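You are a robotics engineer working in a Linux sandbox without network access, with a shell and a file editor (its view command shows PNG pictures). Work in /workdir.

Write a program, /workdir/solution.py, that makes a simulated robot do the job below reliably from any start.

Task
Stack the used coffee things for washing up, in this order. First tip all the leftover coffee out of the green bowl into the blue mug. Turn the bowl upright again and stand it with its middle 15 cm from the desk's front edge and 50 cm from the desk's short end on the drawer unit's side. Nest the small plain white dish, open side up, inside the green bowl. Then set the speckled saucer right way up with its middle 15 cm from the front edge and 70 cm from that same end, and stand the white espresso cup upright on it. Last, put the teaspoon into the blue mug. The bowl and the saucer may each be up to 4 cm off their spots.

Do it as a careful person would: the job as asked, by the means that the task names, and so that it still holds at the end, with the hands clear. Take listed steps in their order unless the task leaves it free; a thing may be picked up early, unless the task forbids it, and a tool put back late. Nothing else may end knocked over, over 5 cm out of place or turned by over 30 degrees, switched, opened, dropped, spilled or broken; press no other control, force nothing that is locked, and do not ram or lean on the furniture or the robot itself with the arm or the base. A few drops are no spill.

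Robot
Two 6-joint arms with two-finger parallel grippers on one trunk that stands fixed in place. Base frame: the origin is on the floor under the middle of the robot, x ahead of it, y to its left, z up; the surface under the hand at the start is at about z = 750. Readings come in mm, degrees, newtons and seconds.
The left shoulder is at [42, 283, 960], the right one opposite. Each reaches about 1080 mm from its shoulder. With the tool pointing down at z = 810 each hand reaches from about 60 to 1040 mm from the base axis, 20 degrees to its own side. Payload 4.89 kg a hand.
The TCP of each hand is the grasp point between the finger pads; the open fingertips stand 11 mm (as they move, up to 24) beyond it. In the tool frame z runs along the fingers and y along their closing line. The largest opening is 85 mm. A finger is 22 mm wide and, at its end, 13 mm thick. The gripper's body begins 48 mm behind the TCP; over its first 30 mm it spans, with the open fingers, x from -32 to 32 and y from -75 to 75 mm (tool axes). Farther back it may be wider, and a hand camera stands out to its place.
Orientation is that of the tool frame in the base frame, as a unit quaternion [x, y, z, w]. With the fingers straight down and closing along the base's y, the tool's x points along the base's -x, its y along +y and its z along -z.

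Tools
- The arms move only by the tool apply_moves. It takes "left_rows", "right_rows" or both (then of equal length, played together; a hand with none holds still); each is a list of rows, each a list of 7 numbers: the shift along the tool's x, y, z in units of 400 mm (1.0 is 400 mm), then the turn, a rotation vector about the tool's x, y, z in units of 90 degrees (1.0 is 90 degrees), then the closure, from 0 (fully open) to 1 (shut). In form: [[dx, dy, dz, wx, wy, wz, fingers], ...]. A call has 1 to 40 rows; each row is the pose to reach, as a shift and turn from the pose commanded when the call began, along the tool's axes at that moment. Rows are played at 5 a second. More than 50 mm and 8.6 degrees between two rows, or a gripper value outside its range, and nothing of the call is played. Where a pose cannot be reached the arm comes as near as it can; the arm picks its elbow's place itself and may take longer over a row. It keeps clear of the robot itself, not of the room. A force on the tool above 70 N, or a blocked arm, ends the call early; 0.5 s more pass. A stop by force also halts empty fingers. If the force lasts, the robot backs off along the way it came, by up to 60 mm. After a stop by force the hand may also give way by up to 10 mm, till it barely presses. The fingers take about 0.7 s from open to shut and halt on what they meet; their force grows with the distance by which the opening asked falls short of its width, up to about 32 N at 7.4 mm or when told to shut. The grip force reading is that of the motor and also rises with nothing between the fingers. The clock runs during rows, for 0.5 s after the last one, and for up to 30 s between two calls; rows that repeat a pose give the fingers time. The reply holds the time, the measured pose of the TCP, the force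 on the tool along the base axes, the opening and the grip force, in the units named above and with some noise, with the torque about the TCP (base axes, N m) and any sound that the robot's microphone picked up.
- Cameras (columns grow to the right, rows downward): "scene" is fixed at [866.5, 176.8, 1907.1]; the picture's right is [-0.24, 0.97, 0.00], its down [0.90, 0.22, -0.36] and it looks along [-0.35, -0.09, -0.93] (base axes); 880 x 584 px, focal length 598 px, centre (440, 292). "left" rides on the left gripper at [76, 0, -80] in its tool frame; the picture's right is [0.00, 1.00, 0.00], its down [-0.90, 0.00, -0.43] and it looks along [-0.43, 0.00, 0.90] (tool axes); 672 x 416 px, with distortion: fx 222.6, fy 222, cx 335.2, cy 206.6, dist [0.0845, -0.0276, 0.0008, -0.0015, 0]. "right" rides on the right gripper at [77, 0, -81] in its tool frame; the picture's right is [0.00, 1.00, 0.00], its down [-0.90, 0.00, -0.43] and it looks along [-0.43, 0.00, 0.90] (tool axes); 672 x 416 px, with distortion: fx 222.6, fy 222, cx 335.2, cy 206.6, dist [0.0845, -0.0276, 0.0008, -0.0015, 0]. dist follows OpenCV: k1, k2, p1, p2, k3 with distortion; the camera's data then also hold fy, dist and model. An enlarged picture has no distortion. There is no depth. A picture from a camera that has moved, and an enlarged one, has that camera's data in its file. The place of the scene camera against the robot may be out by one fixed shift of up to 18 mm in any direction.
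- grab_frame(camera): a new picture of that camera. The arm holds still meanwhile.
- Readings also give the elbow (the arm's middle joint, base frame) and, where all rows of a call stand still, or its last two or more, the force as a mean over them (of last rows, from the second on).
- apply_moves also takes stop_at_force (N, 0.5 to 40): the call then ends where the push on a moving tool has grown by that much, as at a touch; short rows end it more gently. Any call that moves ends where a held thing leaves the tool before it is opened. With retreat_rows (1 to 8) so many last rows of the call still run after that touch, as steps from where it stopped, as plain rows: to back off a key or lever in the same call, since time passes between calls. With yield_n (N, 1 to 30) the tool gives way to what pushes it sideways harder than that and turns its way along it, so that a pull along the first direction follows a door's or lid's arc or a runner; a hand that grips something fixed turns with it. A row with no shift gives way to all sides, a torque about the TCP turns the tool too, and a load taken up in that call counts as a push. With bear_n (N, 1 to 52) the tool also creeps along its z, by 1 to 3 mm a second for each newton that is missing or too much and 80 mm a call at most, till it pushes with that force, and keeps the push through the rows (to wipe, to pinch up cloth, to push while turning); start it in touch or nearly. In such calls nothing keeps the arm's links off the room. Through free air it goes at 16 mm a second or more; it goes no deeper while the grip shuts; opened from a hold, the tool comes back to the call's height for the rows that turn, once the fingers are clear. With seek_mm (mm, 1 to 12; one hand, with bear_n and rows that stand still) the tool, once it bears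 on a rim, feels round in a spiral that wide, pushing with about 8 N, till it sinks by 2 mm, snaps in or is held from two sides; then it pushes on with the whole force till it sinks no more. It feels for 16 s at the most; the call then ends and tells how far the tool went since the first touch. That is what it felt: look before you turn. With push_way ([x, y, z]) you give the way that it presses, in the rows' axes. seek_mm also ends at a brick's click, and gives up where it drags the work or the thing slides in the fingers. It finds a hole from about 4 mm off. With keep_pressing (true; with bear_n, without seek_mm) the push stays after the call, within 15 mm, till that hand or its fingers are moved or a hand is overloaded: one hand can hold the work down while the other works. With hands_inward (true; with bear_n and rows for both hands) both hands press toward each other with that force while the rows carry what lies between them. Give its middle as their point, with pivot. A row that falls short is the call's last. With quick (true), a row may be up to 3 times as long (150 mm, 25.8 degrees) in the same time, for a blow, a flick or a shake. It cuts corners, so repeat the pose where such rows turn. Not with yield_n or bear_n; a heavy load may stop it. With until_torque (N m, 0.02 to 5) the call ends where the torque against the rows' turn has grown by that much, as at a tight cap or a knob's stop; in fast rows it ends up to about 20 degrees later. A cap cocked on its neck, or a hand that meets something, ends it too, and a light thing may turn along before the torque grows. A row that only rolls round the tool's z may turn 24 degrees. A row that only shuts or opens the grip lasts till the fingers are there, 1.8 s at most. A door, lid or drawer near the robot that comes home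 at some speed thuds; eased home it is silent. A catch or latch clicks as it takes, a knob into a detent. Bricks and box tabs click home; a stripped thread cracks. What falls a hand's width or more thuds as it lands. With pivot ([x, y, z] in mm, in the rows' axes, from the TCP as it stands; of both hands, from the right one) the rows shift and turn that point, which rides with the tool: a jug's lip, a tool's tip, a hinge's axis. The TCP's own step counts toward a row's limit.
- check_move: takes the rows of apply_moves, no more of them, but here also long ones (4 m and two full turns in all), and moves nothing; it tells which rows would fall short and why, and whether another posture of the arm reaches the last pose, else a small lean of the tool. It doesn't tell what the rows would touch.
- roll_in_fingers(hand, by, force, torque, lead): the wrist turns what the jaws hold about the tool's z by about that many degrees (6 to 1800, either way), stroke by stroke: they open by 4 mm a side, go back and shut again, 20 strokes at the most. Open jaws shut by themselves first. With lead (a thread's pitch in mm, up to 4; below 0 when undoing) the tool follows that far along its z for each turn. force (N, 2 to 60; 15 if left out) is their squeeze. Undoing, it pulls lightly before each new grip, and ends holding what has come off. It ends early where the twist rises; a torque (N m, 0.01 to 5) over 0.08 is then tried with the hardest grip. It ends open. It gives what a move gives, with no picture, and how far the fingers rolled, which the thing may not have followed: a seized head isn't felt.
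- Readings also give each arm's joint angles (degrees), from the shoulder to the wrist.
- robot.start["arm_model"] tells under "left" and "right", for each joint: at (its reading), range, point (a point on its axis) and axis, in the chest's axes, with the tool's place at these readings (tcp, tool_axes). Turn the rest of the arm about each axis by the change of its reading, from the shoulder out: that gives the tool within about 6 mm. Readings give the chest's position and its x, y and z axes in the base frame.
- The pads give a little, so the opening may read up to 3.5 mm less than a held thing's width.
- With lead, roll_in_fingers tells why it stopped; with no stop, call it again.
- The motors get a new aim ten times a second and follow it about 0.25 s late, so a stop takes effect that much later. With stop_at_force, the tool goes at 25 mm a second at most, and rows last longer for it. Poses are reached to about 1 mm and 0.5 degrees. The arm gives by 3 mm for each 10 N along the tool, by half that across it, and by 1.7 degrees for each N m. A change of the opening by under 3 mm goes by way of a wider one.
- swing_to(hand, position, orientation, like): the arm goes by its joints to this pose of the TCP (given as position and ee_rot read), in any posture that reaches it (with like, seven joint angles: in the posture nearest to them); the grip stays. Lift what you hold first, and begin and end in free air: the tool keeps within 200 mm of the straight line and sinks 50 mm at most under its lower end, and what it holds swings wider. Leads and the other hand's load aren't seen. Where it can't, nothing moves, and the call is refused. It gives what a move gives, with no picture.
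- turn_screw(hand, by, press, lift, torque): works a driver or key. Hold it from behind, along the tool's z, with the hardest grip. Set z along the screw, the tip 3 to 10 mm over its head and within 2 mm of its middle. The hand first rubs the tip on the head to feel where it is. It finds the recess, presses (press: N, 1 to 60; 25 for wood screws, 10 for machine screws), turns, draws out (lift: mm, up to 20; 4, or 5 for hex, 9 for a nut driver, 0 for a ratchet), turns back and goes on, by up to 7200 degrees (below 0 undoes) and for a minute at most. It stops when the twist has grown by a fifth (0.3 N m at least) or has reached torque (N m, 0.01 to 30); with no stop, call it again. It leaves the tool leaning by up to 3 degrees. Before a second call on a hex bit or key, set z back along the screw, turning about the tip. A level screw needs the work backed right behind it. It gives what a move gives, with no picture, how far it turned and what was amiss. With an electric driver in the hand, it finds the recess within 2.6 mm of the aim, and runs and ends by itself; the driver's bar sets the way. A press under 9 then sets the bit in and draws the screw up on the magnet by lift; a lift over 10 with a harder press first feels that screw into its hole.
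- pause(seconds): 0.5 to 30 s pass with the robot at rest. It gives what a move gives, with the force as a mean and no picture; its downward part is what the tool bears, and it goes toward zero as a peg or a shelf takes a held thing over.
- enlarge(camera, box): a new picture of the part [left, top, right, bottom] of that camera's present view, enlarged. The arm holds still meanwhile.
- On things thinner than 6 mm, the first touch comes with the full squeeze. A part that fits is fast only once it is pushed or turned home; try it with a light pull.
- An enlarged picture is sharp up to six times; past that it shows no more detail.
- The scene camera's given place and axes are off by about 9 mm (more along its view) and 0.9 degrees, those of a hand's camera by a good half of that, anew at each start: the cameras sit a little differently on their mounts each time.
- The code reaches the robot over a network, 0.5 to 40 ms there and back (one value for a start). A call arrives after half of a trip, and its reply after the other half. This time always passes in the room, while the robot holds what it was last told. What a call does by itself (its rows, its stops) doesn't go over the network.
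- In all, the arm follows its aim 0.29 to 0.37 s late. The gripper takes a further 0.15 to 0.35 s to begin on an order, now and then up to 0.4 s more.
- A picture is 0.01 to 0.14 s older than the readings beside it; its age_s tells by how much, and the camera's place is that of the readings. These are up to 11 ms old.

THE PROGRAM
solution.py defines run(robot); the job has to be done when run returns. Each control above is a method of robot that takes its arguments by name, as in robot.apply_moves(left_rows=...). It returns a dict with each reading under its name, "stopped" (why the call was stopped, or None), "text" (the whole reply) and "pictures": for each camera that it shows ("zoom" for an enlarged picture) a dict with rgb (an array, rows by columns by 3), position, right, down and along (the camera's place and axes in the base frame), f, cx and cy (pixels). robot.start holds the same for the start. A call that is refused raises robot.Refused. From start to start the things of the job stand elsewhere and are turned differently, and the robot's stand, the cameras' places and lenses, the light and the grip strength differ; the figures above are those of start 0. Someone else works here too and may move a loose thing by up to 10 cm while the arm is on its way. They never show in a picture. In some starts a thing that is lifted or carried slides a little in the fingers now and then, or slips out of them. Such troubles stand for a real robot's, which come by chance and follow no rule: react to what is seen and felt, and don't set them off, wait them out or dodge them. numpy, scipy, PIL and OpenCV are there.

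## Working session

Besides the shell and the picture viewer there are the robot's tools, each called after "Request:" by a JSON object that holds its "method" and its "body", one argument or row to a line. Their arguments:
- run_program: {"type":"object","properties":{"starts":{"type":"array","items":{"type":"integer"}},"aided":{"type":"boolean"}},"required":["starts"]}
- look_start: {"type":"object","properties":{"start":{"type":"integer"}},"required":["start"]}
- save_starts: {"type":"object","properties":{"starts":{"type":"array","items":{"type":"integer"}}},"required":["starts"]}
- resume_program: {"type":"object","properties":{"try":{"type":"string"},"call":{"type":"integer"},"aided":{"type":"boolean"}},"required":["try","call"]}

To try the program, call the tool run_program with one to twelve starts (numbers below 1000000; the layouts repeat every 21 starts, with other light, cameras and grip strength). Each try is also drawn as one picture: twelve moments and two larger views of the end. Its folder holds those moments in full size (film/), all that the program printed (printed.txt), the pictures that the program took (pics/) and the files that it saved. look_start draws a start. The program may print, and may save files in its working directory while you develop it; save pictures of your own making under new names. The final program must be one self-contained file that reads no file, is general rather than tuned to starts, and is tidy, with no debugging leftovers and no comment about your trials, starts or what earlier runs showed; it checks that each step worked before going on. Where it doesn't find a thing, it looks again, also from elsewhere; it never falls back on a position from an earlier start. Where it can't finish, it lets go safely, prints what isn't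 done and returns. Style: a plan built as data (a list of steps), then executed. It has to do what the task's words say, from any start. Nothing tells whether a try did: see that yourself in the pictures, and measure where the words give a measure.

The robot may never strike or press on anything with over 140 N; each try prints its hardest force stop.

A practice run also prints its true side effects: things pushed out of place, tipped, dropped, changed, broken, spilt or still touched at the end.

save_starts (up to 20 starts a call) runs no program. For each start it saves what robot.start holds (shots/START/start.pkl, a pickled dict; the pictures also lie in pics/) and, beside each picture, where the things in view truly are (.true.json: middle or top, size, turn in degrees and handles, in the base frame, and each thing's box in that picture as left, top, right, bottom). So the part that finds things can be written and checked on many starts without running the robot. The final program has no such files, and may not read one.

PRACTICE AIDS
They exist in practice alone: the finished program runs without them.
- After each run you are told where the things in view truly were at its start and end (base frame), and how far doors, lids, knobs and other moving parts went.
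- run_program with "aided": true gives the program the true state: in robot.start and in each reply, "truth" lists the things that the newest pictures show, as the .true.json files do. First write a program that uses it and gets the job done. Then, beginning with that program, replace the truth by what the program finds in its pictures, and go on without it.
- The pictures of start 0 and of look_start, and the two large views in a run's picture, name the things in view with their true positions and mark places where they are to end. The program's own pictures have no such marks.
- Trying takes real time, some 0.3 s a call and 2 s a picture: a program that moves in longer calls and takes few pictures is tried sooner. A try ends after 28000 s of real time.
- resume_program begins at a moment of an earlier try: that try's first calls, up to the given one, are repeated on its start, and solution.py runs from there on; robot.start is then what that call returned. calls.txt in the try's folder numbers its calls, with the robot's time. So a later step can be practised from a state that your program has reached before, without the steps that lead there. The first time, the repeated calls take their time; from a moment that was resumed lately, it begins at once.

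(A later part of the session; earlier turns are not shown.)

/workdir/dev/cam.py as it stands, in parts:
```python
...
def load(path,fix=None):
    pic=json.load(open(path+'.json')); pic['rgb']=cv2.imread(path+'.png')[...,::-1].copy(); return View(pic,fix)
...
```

```bash
cd /workdir; ls; ls dev parts runs; cat parts/p1_base.py; cat parts/p3_arm.py
```

```text
dev
mont.py
parts
pics
runs
shots
show_true.py
solution.py
start0
v
dev:
base.py
cam.py
e1.py
e2.py
e3.py
e4.py
e5.py
e6.py
fix0.npy
geo.py
kin.py
t1.py
t2.py
t3.py
t4.py
t5.py
t6.py
t7.py
t8.py

parts:
p1_base.py
p3_arm.py

runs:
003_start0
004_start0
005_start0
006_start0
007_start0
008_start0
009_start0
"""Stack the used coffee things for washing up.

The job is the list PLAN at the end of this file; run() works through it.
Lengths are in mm and angles in degrees, in the robot's base frame.  A pose is a
4 x 4 matrix; a thing's pose has its origin under its middle and z up its axis.
"""
import itertools
import math
from dataclasses import dataclass

import cv2
import numpy as np
from scipy.optimize import least_squares
from scipy.spatial.transform import Rotation, Slerp

DESK_Z = 750.0
FULL_OPENING = 85.0
X, Y, UP = np.eye(3)


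class Trouble(Exception):
    """Something was not as it should be; the step is taken up again."""


# ---------------------------------------------------------------- geometry

def unit(v):
    v = np.asarray(v, float)
    return v / np.linalg.norm(v, axis=-1, keepdims=True)


def heading(degrees):
    a = np.radians(degrees)
    return np.stack([np.cos(a), np.sin(a), np.zeros_like(a)], -1)


def bearing(v):
    return math.degrees(math.atan2(v[1], v[0]))


def wrapped(degrees):
    return (degrees + 180.0) % 360.0 - 180.0


def apart(a, b):
    """Level distance between two points."""
    return math.hypot(a[0] - b[0], a[1] - b[1])


def at(point):
    pose = np.eye(4)
    pose[:3, 3] = point
    return pose


def turn(axis, degrees):
    pose = np.eye(4)
    pose[:3, :3] = Rotation.from_rotvec(np.asarray(axis, float) * math.radians(degrees)).as_matrix()
    return pose


def frame(origin, y, z):
    pose = at(origin)
    pose[:3, :3] = np.column_stack([np.cross(y, z), y, z])
    return pose


def placed(pose, points):
    return np.asarray(points, float) @ pose[:3, :3].T + pose[:3, 3]


def inverse(pose):
    return np.linalg.inv(pose)


def angle_between(a, b):
    """Angle of the turn from pose(s) a to pose(s) b."""
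    trace = np.sum(a[..., :3, :3] * b[..., :3, :3], axis=(-1, -2))
    return np.degrees(np.arccos(np.clip((trace - 1) / 2, -1, 1)))


def tilt_of(pose):
    return math.degrees(math.acos(np.clip(pose[2, 2], -1, 1)))


def blend(poses, knots, where):
    """Poses between the given ones, which stand at the rising values `knots`."""
    poses = np.asarray(poses)
    out = np.tile(np.eye(4), (len(where), 1, 1))
    out[:, :3, :3] = Slerp(knots, Rotation.from_matrix(poses[:, :3, :3]))(where).as_matrix()
    for i in range(3):
        out[:, i, 3] = np.interp(where, knots, poses[:, i, 3])
    return out


def line(a, b):
    """Closely spaced poses on the straight way from a to b."""
    count = max(np.linalg.norm(b[:3, 3] - a[:3, 3]) / 15, angle_between(a, b) / 4)
    return blend([a, b], [0, 1], np.linspace(0, 1, int(count) + 2))


# ---------------------------------------------------------------- the arms

def fingertip(opening):
    """How far the fingertips stand beyond the TCP; they swing forward as they shut."""
    return math.sqrt(57.5 ** 2 - (opening / 2 - 5.7) ** 2) - 33.0


def finger_balls(opening):
    """Balls (x, y, z, radius) round the fingers and their links, in the tool frame."""
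    half, tip = opening / 2, fingertip(opening)
    one_side = np.array([[0, half + 4, tip - 8, 10], [0, half + 6, tip - 26, 11],
                         [0, half + 18, tip - 52, 12], [0, 67, -42, 11], [0, 58, -70, 20]])
    return np.vstack([one_side, one_side * [1, -1, 1, 1]])


HAND_BALLS = np.array([[0, 0, -80, 34], [0, 0, -110, 42], [0, 0, -155, 42], [0, 0, -205, 44],
                       [0, 0, -260, 48], [80, 0, -92, 28], [50, 0, -118, 22]], float)


def carried(poses, balls):
    """Balls given in the tool frame, in the base frame for each of the poses."""
    centres = balls[:, :3] @ poses[:, :3, :3].transpose(0, 2, 1) + poses[:, None, :3, 3]
    return np.concatenate([centres, np.broadcast_to(balls[:, 3:], (len(poses), len(balls), 1))], -1)


class Arm:
    """Closed-form kinematics of one arm, elbow up, with sizes from the robot's own model."""

    JOINTS = [0, 1, 3, 4, 5, 6]

    def __init__(self, start, side):
        model = start['arm_model'][side]
        chest = at(start['chest position'])
        point = placed(chest, model['point'])[self.JOINTS]
        axis = unit(np.array(model['axis'])[self.JOINTS])
        tool = frame(placed(chest, model['tcp']), *unit(model['tool_axes'])[1:])
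        across = axis[1]
        wrist = point[5] + axis[5] * ((point[4] - point[5]) @ axis[5])
        self.shoulder = np.array([point[0, 0], point[0, 1], point[1, 2]])
        self.offsets = (np.array([point[1], point[2], wrist]) - self.shoulder) @ across
        self.upper, self.fore = np.linalg.norm(np.cross(point[2:4] - point[1:3], across), axis=1)
        self.link = np.linalg.norm(wrist - point[4])
        self.hand = np.linalg.norm(tool[:3, 3] - wrist)
        self.sign = np.sign([axis[0] @ UP, 1, axis[2] @ across, axis[3] @ across,
                             axis[4] @ (wrist - point[4]), axis[5] @ tool[:3, 2]])
        self.range = np.array(model['range'])[self.JOINTS]
        self.zero = np.array(model['at'])[self.JOINTS] - self.sign * self._angles(tool[None])[0]

    def _angles(self, poses):
        z = poses[:, :3, 2]
        wrist = poses[:, :3, 3] - self.hand * z - self.shoulder
        with np.errstate(invalid='ignore', divide='ignore'):
            swing = (np.arctan2(wrist[:, 1], wrist[:, 0])
                     - np.arcsin(self.offsets[2] / np.hypot(wrist[:, 0], wrist[:, 1])))
            out = heading(np.degrees(swing))
            across = np.cross(UP, out)
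            link = unit(np.cross(z, across))
            end = wrist - self.link * link
            far, high = np.sum(end * out, 1), end[:, 2]
            bend = np.arccos((far ** 2 + high ** 2 - self.upper ** 2 - self.fore ** 2)
                             / (2 * self.upper * self.fore))
            lift = np.arctan2(-high, far) - np.arctan2(self.fore * np.sin(bend),
                                                       self.upper + self.fore * np.cos(bend))
            pitch = np.arctan2(-link[:, 2], np.sum(link * out, 1)) - lift - bend
            yaw = -np.arccos(np.sum(z * across, 1))
            x = poses[:, :3, 0]
            roll = np.arctan2(np.sum(x * np.cross(z, link), 1), np.sum(x * link, 1))
        return np.degrees(np.column_stack([swing, lift, bend, pitch, yaw, roll]))

    def joints(self, poses):
        """Joint readings for each pose; NaN where it is out of reach."""
        middle = self.range.mean(1)
        return middle + wrapped(self.zero + self.sign * self._angles(poses) - middle)

    def _skeleton(self, joints):
        angles = (joints - self.zero) * self.sign
        out = heading(angles[:, 0])
        slopes = np.radians(np.cumsum(angles[:, 1:4], 1)).T[:, :, None]
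        upper, fore, link = out * np.cos(slopes) - UP * np.sin(slopes)
        elbow = self.shoulder + self.upper * upper
        return np.radians(angles), np.cross(UP, out), elbow, elbow + self.fore * fore, link

    def poses(self, joints):
        angles, across, _, end, link = self._skeleton(joints)
        yaw, roll = angles[:, 4:5], angles[:, 5:6]
        z = across * np.cos(yaw) + np.cross(link, across) * np.sin(yaw)
        x = link * np.cos(roll) + np.cross(z, link) * np.sin(roll)
        origin = end + self.offsets[2] * across + self.link * link + self.hand * z
        out = np.tile(np.eye(4), (len(joints), 1, 1))
        out[:, :3] = np.stack([x, np.cross(z, x), z, origin], -1)
        return out

    def balls(self, joints):
        """Balls round the links between shoulder and wrist."""
        _, across, elbow, end, link = self._skeleton(joints)
        inner, outer, wrist = (offset * across for offset in self.offsets)
        parts = [(self.shoulder + inner + t * (elbow - self.shoulder), 62) for t in (0.5, 0.75, 1)]
        parts += [(elbow + outer, 66)]
        parts += [(elbow + outer + t * (end - elbow), 48) for t in (0.2, 0.4, 0.6, 0.8)]
        parts += [(end + t * wrist, 48) for t in (-0.1, 0.45)]
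        parts += [(end + wrist + t * link, 48) for t in (-20, 45)]
        return np.stack([np.column_stack([p, np.full(len(p), r)]) for p, r in parts], 1)

    def ease(self, joints):
        """Degrees left before a joint's stop, a stretched elbow or a straight wrist."""
        stops = np.minimum(joints - self.range[:, 0], self.range[:, 1] - joints).min(1)
        straight = np.minimum(np.abs(joints[:, 4]), 180 - np.abs(joints[:, 4])) - 12
        return np.nan_to_num(np.minimum.reduce([stops, straight, joints[:, 2] - 12]), nan=-99.0)


class Obstacles:
    """What an arm has to keep clear of: posts (x, y, radius, top), boxes and balls."""

    def __init__(self, posts, boxes, balls):
        self.posts, self.boxes, self.balls = posts, boxes, balls

    def gap(self, balls):
        """The least gap for each row of balls."""
        p, radius = balls[:, :, None, :3].astype(np.float32), balls[:, :, 3]
        gaps = [np.linalg.norm(p - self.balls[:, :3], axis=-1) - self.balls[:, 3],
                np.linalg.norm(p - np.clip(p, self.boxes[:, 0], self.boxes[:, 1]), axis=-1)]
        aside = np.hypot(p[..., 0] - self.posts[:, 0], p[..., 1] - self.posts[:, 1]) - self.posts[:, 2]
        above = p[..., 2] - self.posts[:, 3]
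        gaps.append(np.hypot(np.maximum(aside, 0), np.maximum(above, 0))
                    + np.minimum(np.maximum(aside, above), 0))
        return np.nan_to_num((np.concatenate(gaps, -1).min(-1) - radius).min(-1), nan=-99.0)
```

```bash
cd /workdir; cat dev/base.py dev/geo.py dev/cam.py; cat mont.py show_true.py
```

```text
import math, time, pickle
import numpy as np, cv2
from scipy.spatial.transform import Rotation as Rot

DOWN = np.diag([-1.0, 1.0, -1.0])
def unit(v):
    v = np.asarray(v, float); return v / np.linalg.norm(v)
def rot(axis, deg):
    return Rot.from_rotvec(unit(axis) * math.radians(deg)).as_matrix()
def Rz(d): return rot([0,0,1], d)
class Bot:
    def __init__(s, robot):
        s.r = robot; s.last = robot.start; s.grip = {'left':0.0,'right':0.0}
        s.st = dict(robot.start)
    def note(s, rep):
        s.last = rep; s.st.update({k:v for k,v in rep.items()}); return rep
    def pose(s, h):
        return np.array(s.st[h+'_position'], float), Rot.from_quat(s.st[h+'_ee_rot']).as_matrix()
    def rows(s, h, way, grip=None, step=40, turn=7.5):
        p0, R0 = s.pose(h); pa, Ra = p0, R0; out=[]
        g = s.grip[h] if grip is None else grip
        for pb, Rb in way:
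            pb=np.asarray(pb,float)
            w = Rot.from_matrix(Ra.T @ Rb).as_rotvec()
            n = max(1, math.ceil(np.linalg.norm(pb-pa)/step), math.ceil(np.degrees(np.linalg.norm(w))/turn))
            for k in range(1, n+1):
                p = pa + (pb-pa)*k/n; R = Ra @ Rot.from_rotvec(w*k/n).as_matrix()
                out.append([*(R0.T@(p-p0)/400), *(Rot.from_matrix(R0.T@R).as_rotvec()/(math.pi/2)), g])
            pa, Ra = pb, Rb
        return [[float(x) for x in r] for r in out]
    def go(s, h, way, grip=None, step=40, turn=7.5, **kw):
        if grip is not None: s.grip[h]=grip
        rows = s.rows(h, way, grip, step, turn)
        if len(rows)>40:
            s.note(s.r.apply_moves(**{h+'_rows':rows[:40]}, **kw))
            return s.go(h, way[-1:], grip, step, turn, **kw)
        rep = s.note(s.r.apply_moves(**{h+'_rows':rows}, **kw))
        if rep['stopped']: print('STOPPED', rep['stopped'])
        return rep
    def say(s,h,tag=''):
        st=s.st; print(tag, 't',st['t'], h, st[h+'_position'], 'F',st[h+'_wrist_force'],'T',st[h+'_ft_torque'],'w',st[h+'_width'],'ff',st[h+'_finger_force'],'q',st[h+'_joint angles'])
def project(pic, P):
    d = np.atleast_2d(P) - pic['position']
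    x = d@pic['right']/(d@pic['along']); y = d@pic['down']/(d@pic['along'])
    if pic.get('dist') is not None:
        k1,k2,p1,p2,k3 = pic['dist']; r2=x*x+y*y; f=1+r2*(k1+r2*(k2+r2*k3))
        x,y = x*f+2*p1*x*y+p2*(r2+2*x*x), y*f+p1*(r2+2*y*y)+2*p2*x*y
    return np.c_[pic['f']*x+pic['cx'], pic.get('fy',pic['f'])*y+pic['cy']]
UP=np.array([0,0,1.0])
def way(deg): return np.array([math.cos(math.radians(deg)),math.sin(math.radians(deg)),0.0])
def rim_grasp(r,h,flare,depth,az,side,lean=0.0):
    e=way(az); g=math.radians(flare); w=e*math.sin(g)+UP*math.cos(g); n=e*math.cos(g)-UP*math.sin(g)
    y=side*n; R=np.column_stack([np.cross(y,-w),y,-w])
    return e*r+UP*h-w*depth, rot(n,lean)@R
def lip_height(tilt,inset):
    # least height of the lip over the mug's rim so that the bowl clears it
    a=np.radians(np.arange(0,360,5)); zs=np.linspace(0,58,20); A,Z=np.meshgrid(a,zs); Rr=50.2+Z*9.8/58
    P=np.c_[(Rr*np.cos(A)).ravel()-60,(Rr*np.sin(A)).ravel(),Z.ravel()-58]@rot([0,1,0],tilt).T
    d=np.hypot(P[:,0]-inset,P[:,1]); m=(d>30)&(d<46)
    return -P[m,2].min()
def pour_pose(mug,u,tilt,back,gap=8):
    Ro=rot(np.cross(UP,u),tilt); lip=mug+UP*(95+gap+lip_height(tilt,back))-u*back
    return lip-Ro@(u*60+UP*58),Ro
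def look_pose(eye,target,roll=0):
    a=unit(np.array(target,float)-eye); r=unit(np.cross(a,UP)); d=np.cross(a,r)
    C=np.column_stack([r,d,a])@Rz(roll); Ct=np.array([[0,1,0],[-.9027,0,-.4303],[-.4303,0,.9027]]).T
    R=Rot.from_matrix(C@Ct.T).as_matrix(); return np.array(eye,float)-R@[76,0,-80],R
def zoom(robot,h,c,r=85,pic=None):
    pic=pic or robot.grab_frame(camera=h)['pictures'][h]
    c=np.array(c); u=project(pic,c)[0]; d=np.linalg.norm(c-pic['position'])
    s=max(r*pic['f']/d,35); H,W=pic['rgb'].shape[:2]
    box=[int(max(0,u[0]-s*1.6)),int(max(0,u[1]-s)),int(min(W-1,u[0]+s*1.6)),int(min(H-1,u[1]+s))]
    return robot.enlarge(camera=h,box=box)
def tip(w): return math.sqrt(57.5**2-(w/2-5.7)**2)-33
def edge_grasp(az,pitch,w,tip_r,tip_z,side):
    # lower pad's inner end at radius tip_r, its outer corner at height tip_z
    e=way(az); a=math.radians(pitch); z=-e*math.cos(a)-UP*math.sin(a); n=-e*math.sin(a)+UP*math.cos(a)
    A=e*tip_r+UP*(tip_z+7.5*math.cos(a)); y=side*n
    return A+n*w/2-z*tip(w), np.column_stack([np.cross(y,z),y,z])
def top_grasp(az,lean=0):
    # camera toward az
    x=way(az); R=np.column_stack([x,np.cross(-UP,x),-UP]); return rot(R[:,1],lean)@R
import json, math, numpy as np, cv2
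from scipy.spatial.transform import Rotation as Rot
from scipy.optimize import least_squares
DESK=750.0
class View:
    def __init__(s, pic, fix=None):
        s.rgb=pic['rgb']; s.f=pic['f']; s.fy=pic.get('fy',pic['f']); s.c=np.array([pic['cx'],pic['cy']])
        s.dist=None if pic.get('dist') is None else np.array(pic['dist'],float)
        s.p0=np.array(pic['position'],float)
        s.R0=Rot.from_matrix(np.column_stack([pic['right'],pic['down'],pic['along']])).as_matrix()
        s.set(np.zeros(6) if fix is None else fix)
    def set(s,fix):
        s.p=s.p0+s.R0@fix[:3]; s.R=s.R0@Rot.from_rotvec(np.radians(fix[3:6])).as_matrix(); return s
    def px(s,P):
        d=(np.asarray(P,float)-s.p)@s.R; z=np.maximum(d[...,2],1e-3); x=d[...,0]/z; y=d[...,1]/z
        if s.dist is not None:
            k1,k2,p1,p2,k3=s.dist; r2=np.minimum(x*x+y*y,3.4); g=1+r2*(k1+r2*(k2+r2*k3))
            x,y=x*g+2*p1*x*y+p2*(r2+2*x*x), y*g+p1*(r2+2*y*y)+2*p2*x*y
        return np.stack([s.f*x+s.c[0], s.fy*y+s.c[1]],-1)
    def rays(s,uv):
        uv=np.asarray(uv,float).reshape(-1,2); n=(uv-s.c)/[s.f,s.fy]
        if s.dist is not None:
            n=cv2.undistortPointsIter(n[:,None],np.eye(3),s.dist,None,None,(3,30,1e-7))[:,0]
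        return np.c_[n,np.ones(len(n))]
    def hit(s,uv,z):
        d=s.rays(uv)@s.R.T; return s.p+d*((z-s.p[2])/d[:,2])[:,None]
    def ortho(s,x0,y0,nx,ny,res,z,img=None):
        X,Y=np.meshgrid(x0+res*np.arange(nx),y0+res*np.arange(ny),indexing='ij')
        uv=s.px(np.dstack([X,Y,np.full_like(X,z)])).astype(np.float32)
        h,w=s.rgb.shape[:2]
        ok=(uv[...,0]>1)&(uv[...,0]<w-2)&(uv[...,1]>1)&(uv[...,1]<h-2)
        return cv2.remap(s.rgb if img is None else img,np.clip(uv[...,0],-9,w+9),np.clip(uv[...,1],-9,h+9),cv2.INTER_LINEAR),ok
def load(path,fix=None):
    pic=json.load(open(path+'.json')); pic['rgb']=cv2.imread(path+'.png')[...,::-1].copy(); return View(pic,fix)
def matches(a,b,res=1.5,half=14,search=14):
    c=(a.hit([a.c],DESK)[0]+b.hit([b.c],DESK)[0])/2; n=int(800/res); x0,y0=c[0]-400,c[1]-400
    G=[]
    for v in (a,b):
        o,ok=v.ortho(x0,y0,n,n,res,DESK); g=np.log(o.astype(np.float32)[...,1]+12)
        g=cv2.GaussianBlur(g,(0,0),1.0)-cv2.GaussianBlur(g,(0,0),5); G.append((g,ok))
    ok=cv2.erode((G[0][1]&G[1][1]).astype(np.uint8),np.ones((2*(half+search)+3,)*2,np.uint8),borderValue=0)
    pts=cv2.goodFeaturesToTrack(G[0][0],250,0.002,12,mask=ok,blockSize=9)
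    A=[];B=[]
    for j,i in ([] if pts is None else pts[:,0].astype(int)):
        m=cv2.matchTemplate(G[1][0][i-half-search:i+half+search+1,j-half-search:j+half+search+1],G[0][0][i-half:i+half+1,j-half:j+half+1],cv2.TM_CCOEFF_NORMED)
        u,w=np.unravel_index(m.argmax(),m.shape)
        if m[u,w]<0.7 or min(u,w)==0 or max(u,w)==2*search: continue
        du=(m[u-1,w]-m[u+1,w])/(2*(m[u-1,w]+m[u+1,w]-2*m[u,w])); dw=(m[u,w-1]-m[u,w+1])/(2*(m[u,w-1]+m[u,w+1]-2*m[u,w]))
        A.append([x0+i*res,y0+j*res,DESK]);B.append([x0+(i+u+du-search)*res,y0+(j+w+dw-search)*res,DESK])
    return (a.rays(a.px(np.array(A))),b.rays(b.px(np.array(B)))) if A else (np.zeros((0,3)),)*2
def calibrate(views,verbose=False):
    fix=np.zeros(6)
    for rnd,search in enumerate((14,4)):
        for v in views: v.set(fix)
        M=[(a,b,*matches(a,b,search=search)) for i,a in enumerate(views) for b in views[:i]]
        def res(x):
            for v in views: v.set(x)
            out=[]
            for a,b,ra,rb in M:
                da=ra@a.R.T; db=rb@b.R.T
                out.append(((a.p+da*((DESK-a.p[2])/da[:,2])[:,None])-(b.p+db*((DESK-b.p[2])/db[:,2])[:,None]))[:,:2].ravel())
            return np.r_[np.concatenate(out),x/[20,20,20,2,2,2]]
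        for sc in (3,1,0.4): fix=least_squares(res,fix,loss='cauchy',f_scale=sc).x
        r=res(fix)[:-6].reshape(-1,2); e=np.hypot(*r.T)
        if verbose: print(fix.round(2),[len(m[2]) for m in M],'median',np.median(e).round(2),'inl',(e<1).sum())
    return fix
import sys,cv2,numpy as np
def mont(ims,cols,out,scale=1.0,labels=None):
    ims=[cv2.resize(i,None,fx=scale,fy=scale,interpolation=cv2.INTER_AREA if scale<1 else cv2.INTER_CUBIC) if scale!=1 else i.copy() for i in ims]
    h=max(i.shape[0] for i in ims);w=max(i.shape[1] for i in ims)
    rows=(len(ims)+cols-1)//cols
    M=np.zeros((rows*h,cols*w,3),np.uint8)
    for k,i in enumerate(ims):
        if i.ndim==2:i=np.dstack([i]*3)
        if labels: 
            i=np.ascontiguousarray(i); cv2.putText(i,str(labels[k]),(4,16),0,0.5,(0,255,255),1,cv2.LINE_AA)
        M[k//cols*h:k//cols*h+i.shape[0],k%cols*w:k%cols*w+i.shape[1]]=i
    cv2.imwrite(out,M)
if __name__=='__main__':
    out,cols,sc=sys.argv[1],int(sys.argv[2]),float(sys.argv[3])
    mont([cv2.imread(f) for f in sys.argv[4:]],cols,out,sc,[f[-28:] for f in sys.argv[4:]])
import json,sys,pickle
for s in map(int,sys.argv[1:]):
    d={}
    for c in ['scene','left','right']:
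        for t in json.load(open(f'shots/{s}/pics/000_{c}.true.json'))['things']: d.setdefault(t['name'],t)
    st=pickle.load(open(f'shots/{s}/start.pkl','rb'))
    print('==',s,st['left_position'],st['right_position'],st['chest position'] if 'chest position' in st else '', st['pictures']['scene']['position'])
    for n,t in d.items():
        if n in('tuner power button',): continue
        print('  ',n,t.get('centre',t.get('top')),t.get('size'),t.get('yaw'),t.get('tilt'),t.get('foot_top_z'),t.get('handles',''))
```

View /workdir/start0/pics/000_scene.png

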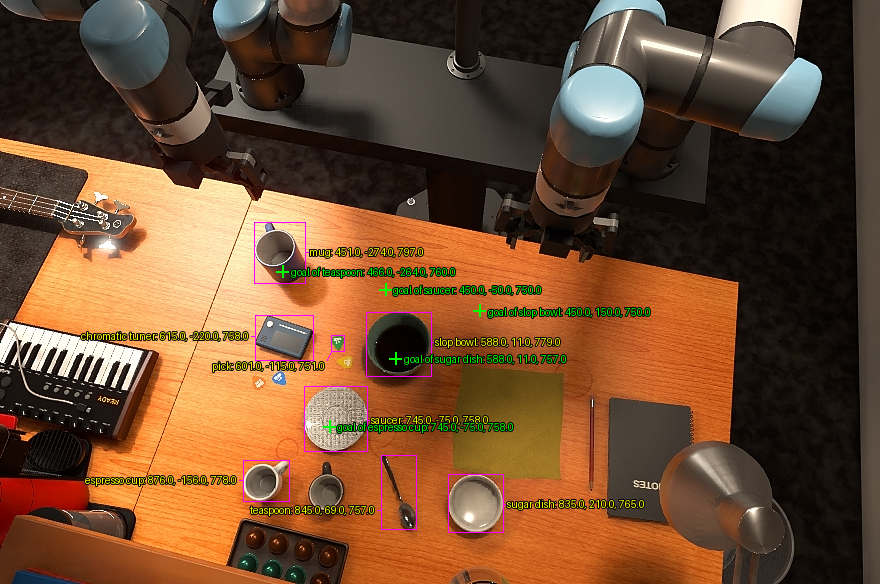

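```bash
cd /workdir; python show_true.py 0 1; cat dev/e6.py; ls runs/009_start0 runs/009_start0/pics; python mont.py v/a.png 2 1 shots/0/pics/000_left.png shots/0/pics/000_right.png shots/3/pics/000_left.png shots/3/pics/000_right.png
```

```text
== 0 [512.7, 226.7, 1176.1] [510.0, -232.5, 1162.2] [0.0, 0.1, 959.8] [ 866.5  176.8 1907.1]
   slop bowl [588.0, 11.0, 779.0] [122.0, 119.0, 58.0] 116.0 0 [750.0, 808.0] 
   mug [451.0, -274.0, 797.0] [116.0, 78.0, 95.0] -145.0 0 [750.0, 845.0] [[408.0, -305.0, 805.0]]
   side desk top [500.0, 100.0, 750.0] [960.0, 340.0] -90.0 None None 
   sugar dish [835.0, 210.0, 765.0] [96.0, 94.0, 31.0] -90.0 0 [750.0, 781.0] 
   saucer [745.0, -75.0, 758.0] [120.0, 118.0, 16.0] -90.0 0 [750.0, 766.0] 
   espresso cup [876.0, -156.0, 778.0] [84.0, 60.0, 56.0] 146.0 0 [750.0, 806.0] [[844.0, -134.0, 787.0]]
   teaspoon [845.0, 69.0, 757.0] [140.0, 29.0, 14.0] 37.0 0 [750.0, 764.0] [[830.0, 57.0, 757.0]]
   chromatic tuner [615.0, -220.0, 758.0] [100.0, 64.0, 17.0] -96.0 0 [750.0, 767.0] 
   pick [601.0, -115.0, 751.0] [26.0, 31.0, 2.0] 112.0 0 [750.0, 751.0] 
== 1 [450.0, 150.0, 1216.6] [494.6, -263.9, 1153.6] [-0.0, 0.0, 960.2] [ 918.6   33.  1908.7]
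   slop bowl [644.0, -42.0, 779.0] [122.0, 119.0, 58.0] 165.0 0 [750.0, 808.0] 
   mug [451.0, -266.0, 797.0] [116.0, 78.0, 95.0] 41.0 0 [750.0, 845.0] [[492.0, -231.0, 805.0]]
   side desk top [550.0, 50.0, 750.0] [960.0, 340.0] -90.0 None None 
   sugar dish [885.0, 161.0, 765.0] [96.0, 94.0, 31.0] -90.0 0 [750.0, 781.0] 
   saucer [795.0, -125.0, 758.0] [120.0, 118.0, 16.0] -90.0 0 [750.0, 766.0] 
   espresso cup [910.0, -200.0, 778.0] [84.0, 60.0, 56.0] -130.0 0 [750.0, 806.0] [[885.0, -229.0, 787.0]]
   teaspoon [880.0, 24.0, 757.0] [140.0, 29.0, 14.0] -162.0 0 [750.0, 764.0] [[898.0, 30.0, 757.0]]
   chromatic tuner [665.0, -270.0, 758.0] [100.0, 64.0, 17.0] -96.0 0 [750.0, 767.0] 
   pick [651.0, -164.0, 751.0] [26.0, 31.0, 2.0] 112.0 0 [750.0, 751.0] 
def run(robot):
    b=Bot(robot)
    def truth(h,name,z=None):
        r=robot.grab_frame(camera=h) if z is None else zoom(robot,h,*z)
        print('    ',[(t['name'],t['centre'],t['yaw'],t['tilt'],t['foot_top_z']) for t in r['truth'] if name in t['name'] and 'tilt' in t])
    def weigh(tag):
        b.note(robot.pause(seconds=1.0)); st=b.st; print(tag,st['t'],st[h+'_position'],'F',st[h+'_wrist_force'],'T',st[h+'_ft_torque'],'w',st[h+'_width'],st[h+'_finger_force'])
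    def grip(w): b.go(h,[b.pose(h)],grip=1-w/85)
    h='left'; c=np.array([745,-75,750.]); A=40; W=40; az=95
    g,R=edge_grasp(az,A,W,68,1,-1)
    b.go(h,[(c+g+UP*150,R),(c+g+UP*12,R)],grip=1-W/85)
    b.go(h,[(c+g-UP*8,R)],step=3,stop_at_force=3); weigh('touch'); dz=(b.pose(h)[0]-c-g)[2]+1; print('outer corner model height at touch',dz); truth(h,'saucer')
    g,R=edge_grasp(az,A,W,68,dz+1.5,-1); b.go(h,[(c+g,R)])
    g,R=edge_grasp(az,A,W,49,dz+1.5,-1); b.go(h,[(c+g,R)],step=4); weigh('in'); truth(h,'saucer')
    grip(25); truth(h,'saucer'); grip(14); truth(h,'saucer')
    grip(0); weigh('shut'); truth(h,'saucer')
    b.go(h,[(c+g+UP*40,R)],step=5); weigh('lift'); truth(h,'saucer')
    c2=np.array([450,-50,750.]); g2,R2=edge_grasp(0,A,W,49,dz+1.5,-1)
    b.go(h,[(c+g+UP*110,R),(c2+g2+UP*110,R2),(c2+g2+UP*35,R2)],step=25); truth(h,'saucer')
    b.go(h,[(c2+g2+UP*1,R2)],step=4,stop_at_force=3); weigh('down'); print(b.pose(h)[0]-c2-g2); truth(h,'saucer')
    grip(14); truth(h,'saucer'); b.go(h,[(c2+g2+UP*1,R2)],step=3); grip(W); truth(h,'saucer')
    b.go(h,[(c2+g2+UP*1+way(0)*25,R2)],step=4); b.go(h,[(c2+g2+UP*130+way(0)*30,R2)]); truth(h,'saucer')
    # spoon
    b.go(h,[([650,50,980],DOWN)],grip=1-25/85)
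    s=way(37); c=np.array([845,69,750.])-s*25; lean=30
    y=np.cross(UP,s); z=-UP*math.cos(math.radians(lean))+s*math.sin(math.radians(lean)); R=np.column_stack([np.cross(y,z),y,z]); print(R)
    R=R@Rz(180) if False else R
    p=c+UP*7-z*23.5
    b.go(h,[(p-z*90,R)]); truth(h,'spoon'); b.go(h,[(p+UP*10,R)])
    b.go(h,[(p-UP*8,R)],step=3,stop_at_force=3); weigh('touch'); print(b.pose(h)[0]-p)
    b.go(h,[(b.pose(h)[0]+UP*1.5,R)]); grip(0); weigh('shut'); truth(h,'spoon')
    b.go(h,[(p+UP*30,R)],step=8); weigh('lift'); truth(h,'spoon')
    b.go(h,[(p+UP*120,R),([650,50,950],R)]); truth(h,'spoon')
    b.go(h,[([650,50,950],rot(y,70)@R)]); truth(h,'spoon'); weigh('up')
runs/009_start0:
calls.txt
film
film.png
pics
printed.txt
solution.py

runs/009_start0/pics:
000_left.json
000_left.png
000_right.json
000_right.png
000_scene.json
000_scene.png
005_left.json
005_left.png
010_left.json
010_left.png
012_left.json
012_left.png
014_left.json
014_left.png
018_left.json
018_left.png
021_left.json
021_left.png
024_left.json
024_left.png
027_left.json
027_left.png
030_left.json
030_left.png
033_left.json
033_left.png
037_left.json
037_left.png
041_left.json
041_left.png
049_left.json
049_left.png
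053_left.json
053_left.png
055_left.json
055_left.png
057_left.json
057_left.png
```

View /workdir/v/a.png

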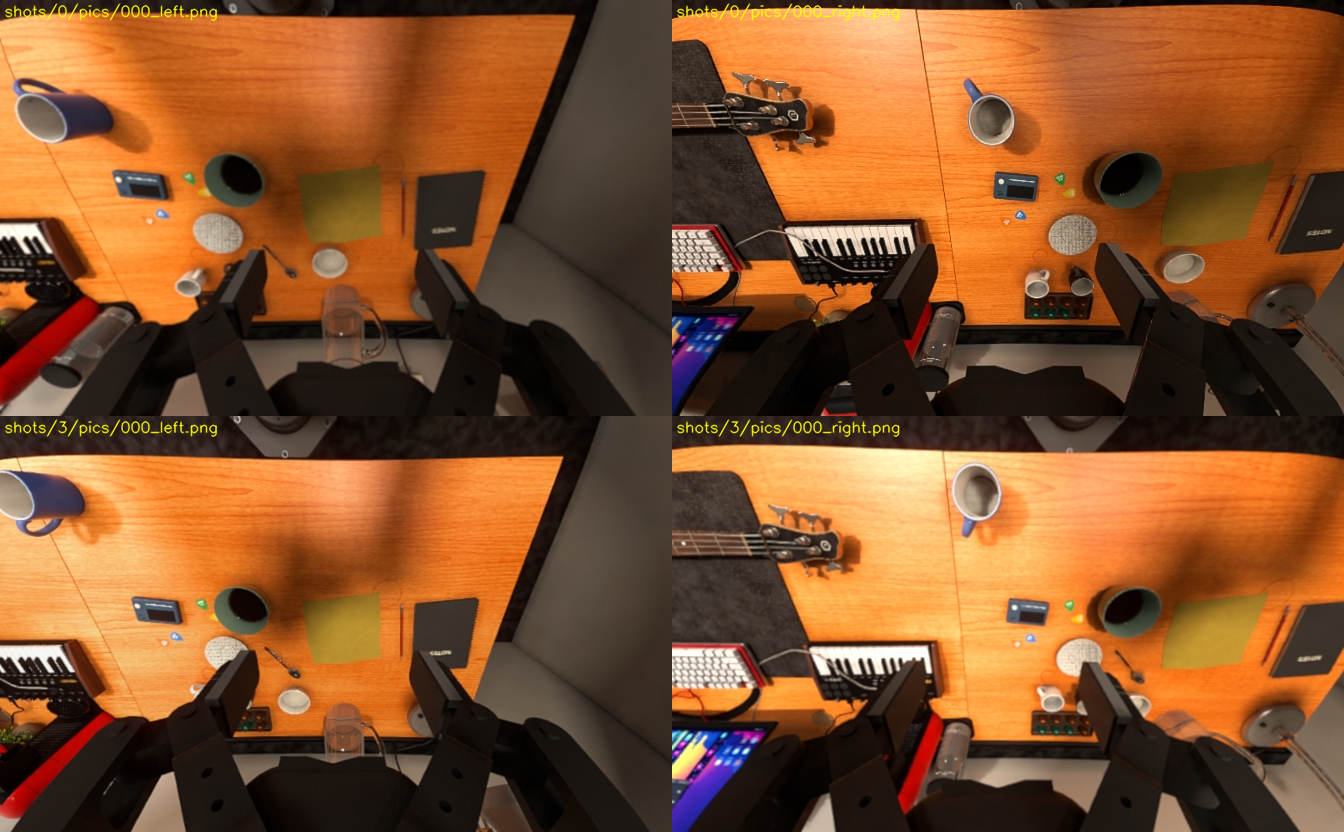

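```bash
cd /workdir; for r in 004 005 006 007 008; do echo $r; ls runs/${r}_start0/pics/*.png | xargs -n1 basename | tr '\n' ' '; echo; done; python - <<'E'
import pickle,numpy as np
st=pickle.load(open('shots/0/start.pkl','rb'))
print(st['arm_model']['left']['range'], st['arm_model']['right']['range'])
print({k:(v if k!='rgb' else v.shape) for k,v in st['pictures']['left'].items()})
print([k for k in st])
E
cat runs/009_start0/calls.txt | head -20
```

```text
004
000_left.png 000_right.png 000_scene.png 004_left.png 006_left.png 009_left.png 012_left.png 013_zoom.png 015_left.png 016_zoom.png 021_right.png 024_right.png 026_right.png 029_right.png 030_zoom.png 
005
000_left.png 000_right.png 000_scene.png 005_right.png 012_right.png 024_left.png 025_zoom.png 027_left.png 028_zoom.png 030_left.png 031_zoom.png 032_right.png 035_left.png 036_zoom.png 038_left.png 039_zoom.png 041_left.png 042_zoom.png 043_right.png 046_left.png 047_zoom.png 049_left.png 050_zoom.png 065_right.png 068_right.png 069_zoom.png 
006
022_left.png 024_zoom.png 026_zoom.png 028_zoom.png 031_zoom.png 033_zoom.png 035_zoom.png 037_zoom.png 040_zoom.png 042_zoom.png 044_zoom.png 046_zoom.png 049_zoom.png 054_right.png 057_right.png 058_left.png 
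007
071_zoom.png 082_left.png 085_left.png 088_left.png 
008
072_zoom.png 083_left.png 086_left.png 089_left.png 090_left.png 094_left.png 095_left.png 097_left.png 098_left.png 106_right.png 107_zoom.png 111_right.png 112_zoom.png 116_right.png 117_zoom.png 120_right.png 121_zoom.png 122_left.png 126_left.png 130_left.png 132_left.png 134_left.png 137_left.png 
[[-170.0, 170.0], [-95.0, 112.0], [0.0, 0.0], [2.0, 164.0], [-66.0, 273.0], [-170.0, 170.0], [-175.0, 175.0]] [[-170.0, 170.0], [-95.0, 112.0], [0.0, 0.0], [2.0, 164.0], [-66.0, 273.0], [-170.0, 170.0], [-175.0, 175.0]]
{'position': array([ 437.4,  225.6, 1257.1]), 'right': array([ 5.e-04,  1.e+00, -2.e-04]), 'down': array([ 9.027e-01, -4.000e-04,  4.303e-01]), 'along': array([ 4.303e-01, -4.000e-04, -9.027e-01]), 'f': 222.6, 'cx': 335.2, 'cy': 206.6, 'fy': 222.0, 'dist': array([ 0.0845, -0.0276,  0.0008, -0.0015,  0.    ]), 'model': 'radial', 'age_s': 0.041, 'rgb': (416, 672, 3)}
['stopped', 'text', 't', 'left_position', 'left_ee_rot', 'left_wrist_force', 'left_ft_torque', 'left_width', 'left_finger_force', 'left_joint angles', 'left_elbow', 'right_position', 'right_ee_rot', 'right_wrist_force', 'right_ft_torque', 'right_width', 'right_finger_force', 'right_joint angles', 'right_elbow', 'chest position', 'chest axes', 'pictures', 'arm_model']
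1 3.7 s apply_moves
2 5.5 s apply_moves
3 7.0 s pause
4 7.0 s grab_frame
5 7.9 s apply_moves
6 9.5 s apply_moves
7 11.1 s pause
8 11.1 s grab_frame
9 12.4 s apply_moves
10 12.4 s grab_frame
11 13.7 s apply_moves
12 13.7 s grab_frame
13 14.9 s apply_moves
14 16.5 s pause
15 16.5 s grab_frame
16 18.8 s apply_moves
17 20.3 s pause
18 20.3 s grab_frame
19 24.8 s apply_moves
20 24.8 s grab_frame
```

```bash
cd /workdir; python mont.py v/a.png 3 0.75 runs/004_start0/pics/024_right.png runs/004_start0/pics/026_right.png runs/005_start0/pics/032_right.png runs/005_start0/pics/065_right.png runs/008_start0/pics/083_left.png runs/008_start0/pics/086_left.png runs/009_start0/pics/021_left.png runs/009_start0/pics/024_left.png runs/009_start0/pics/055_left.png
```

```text
(no output)
```

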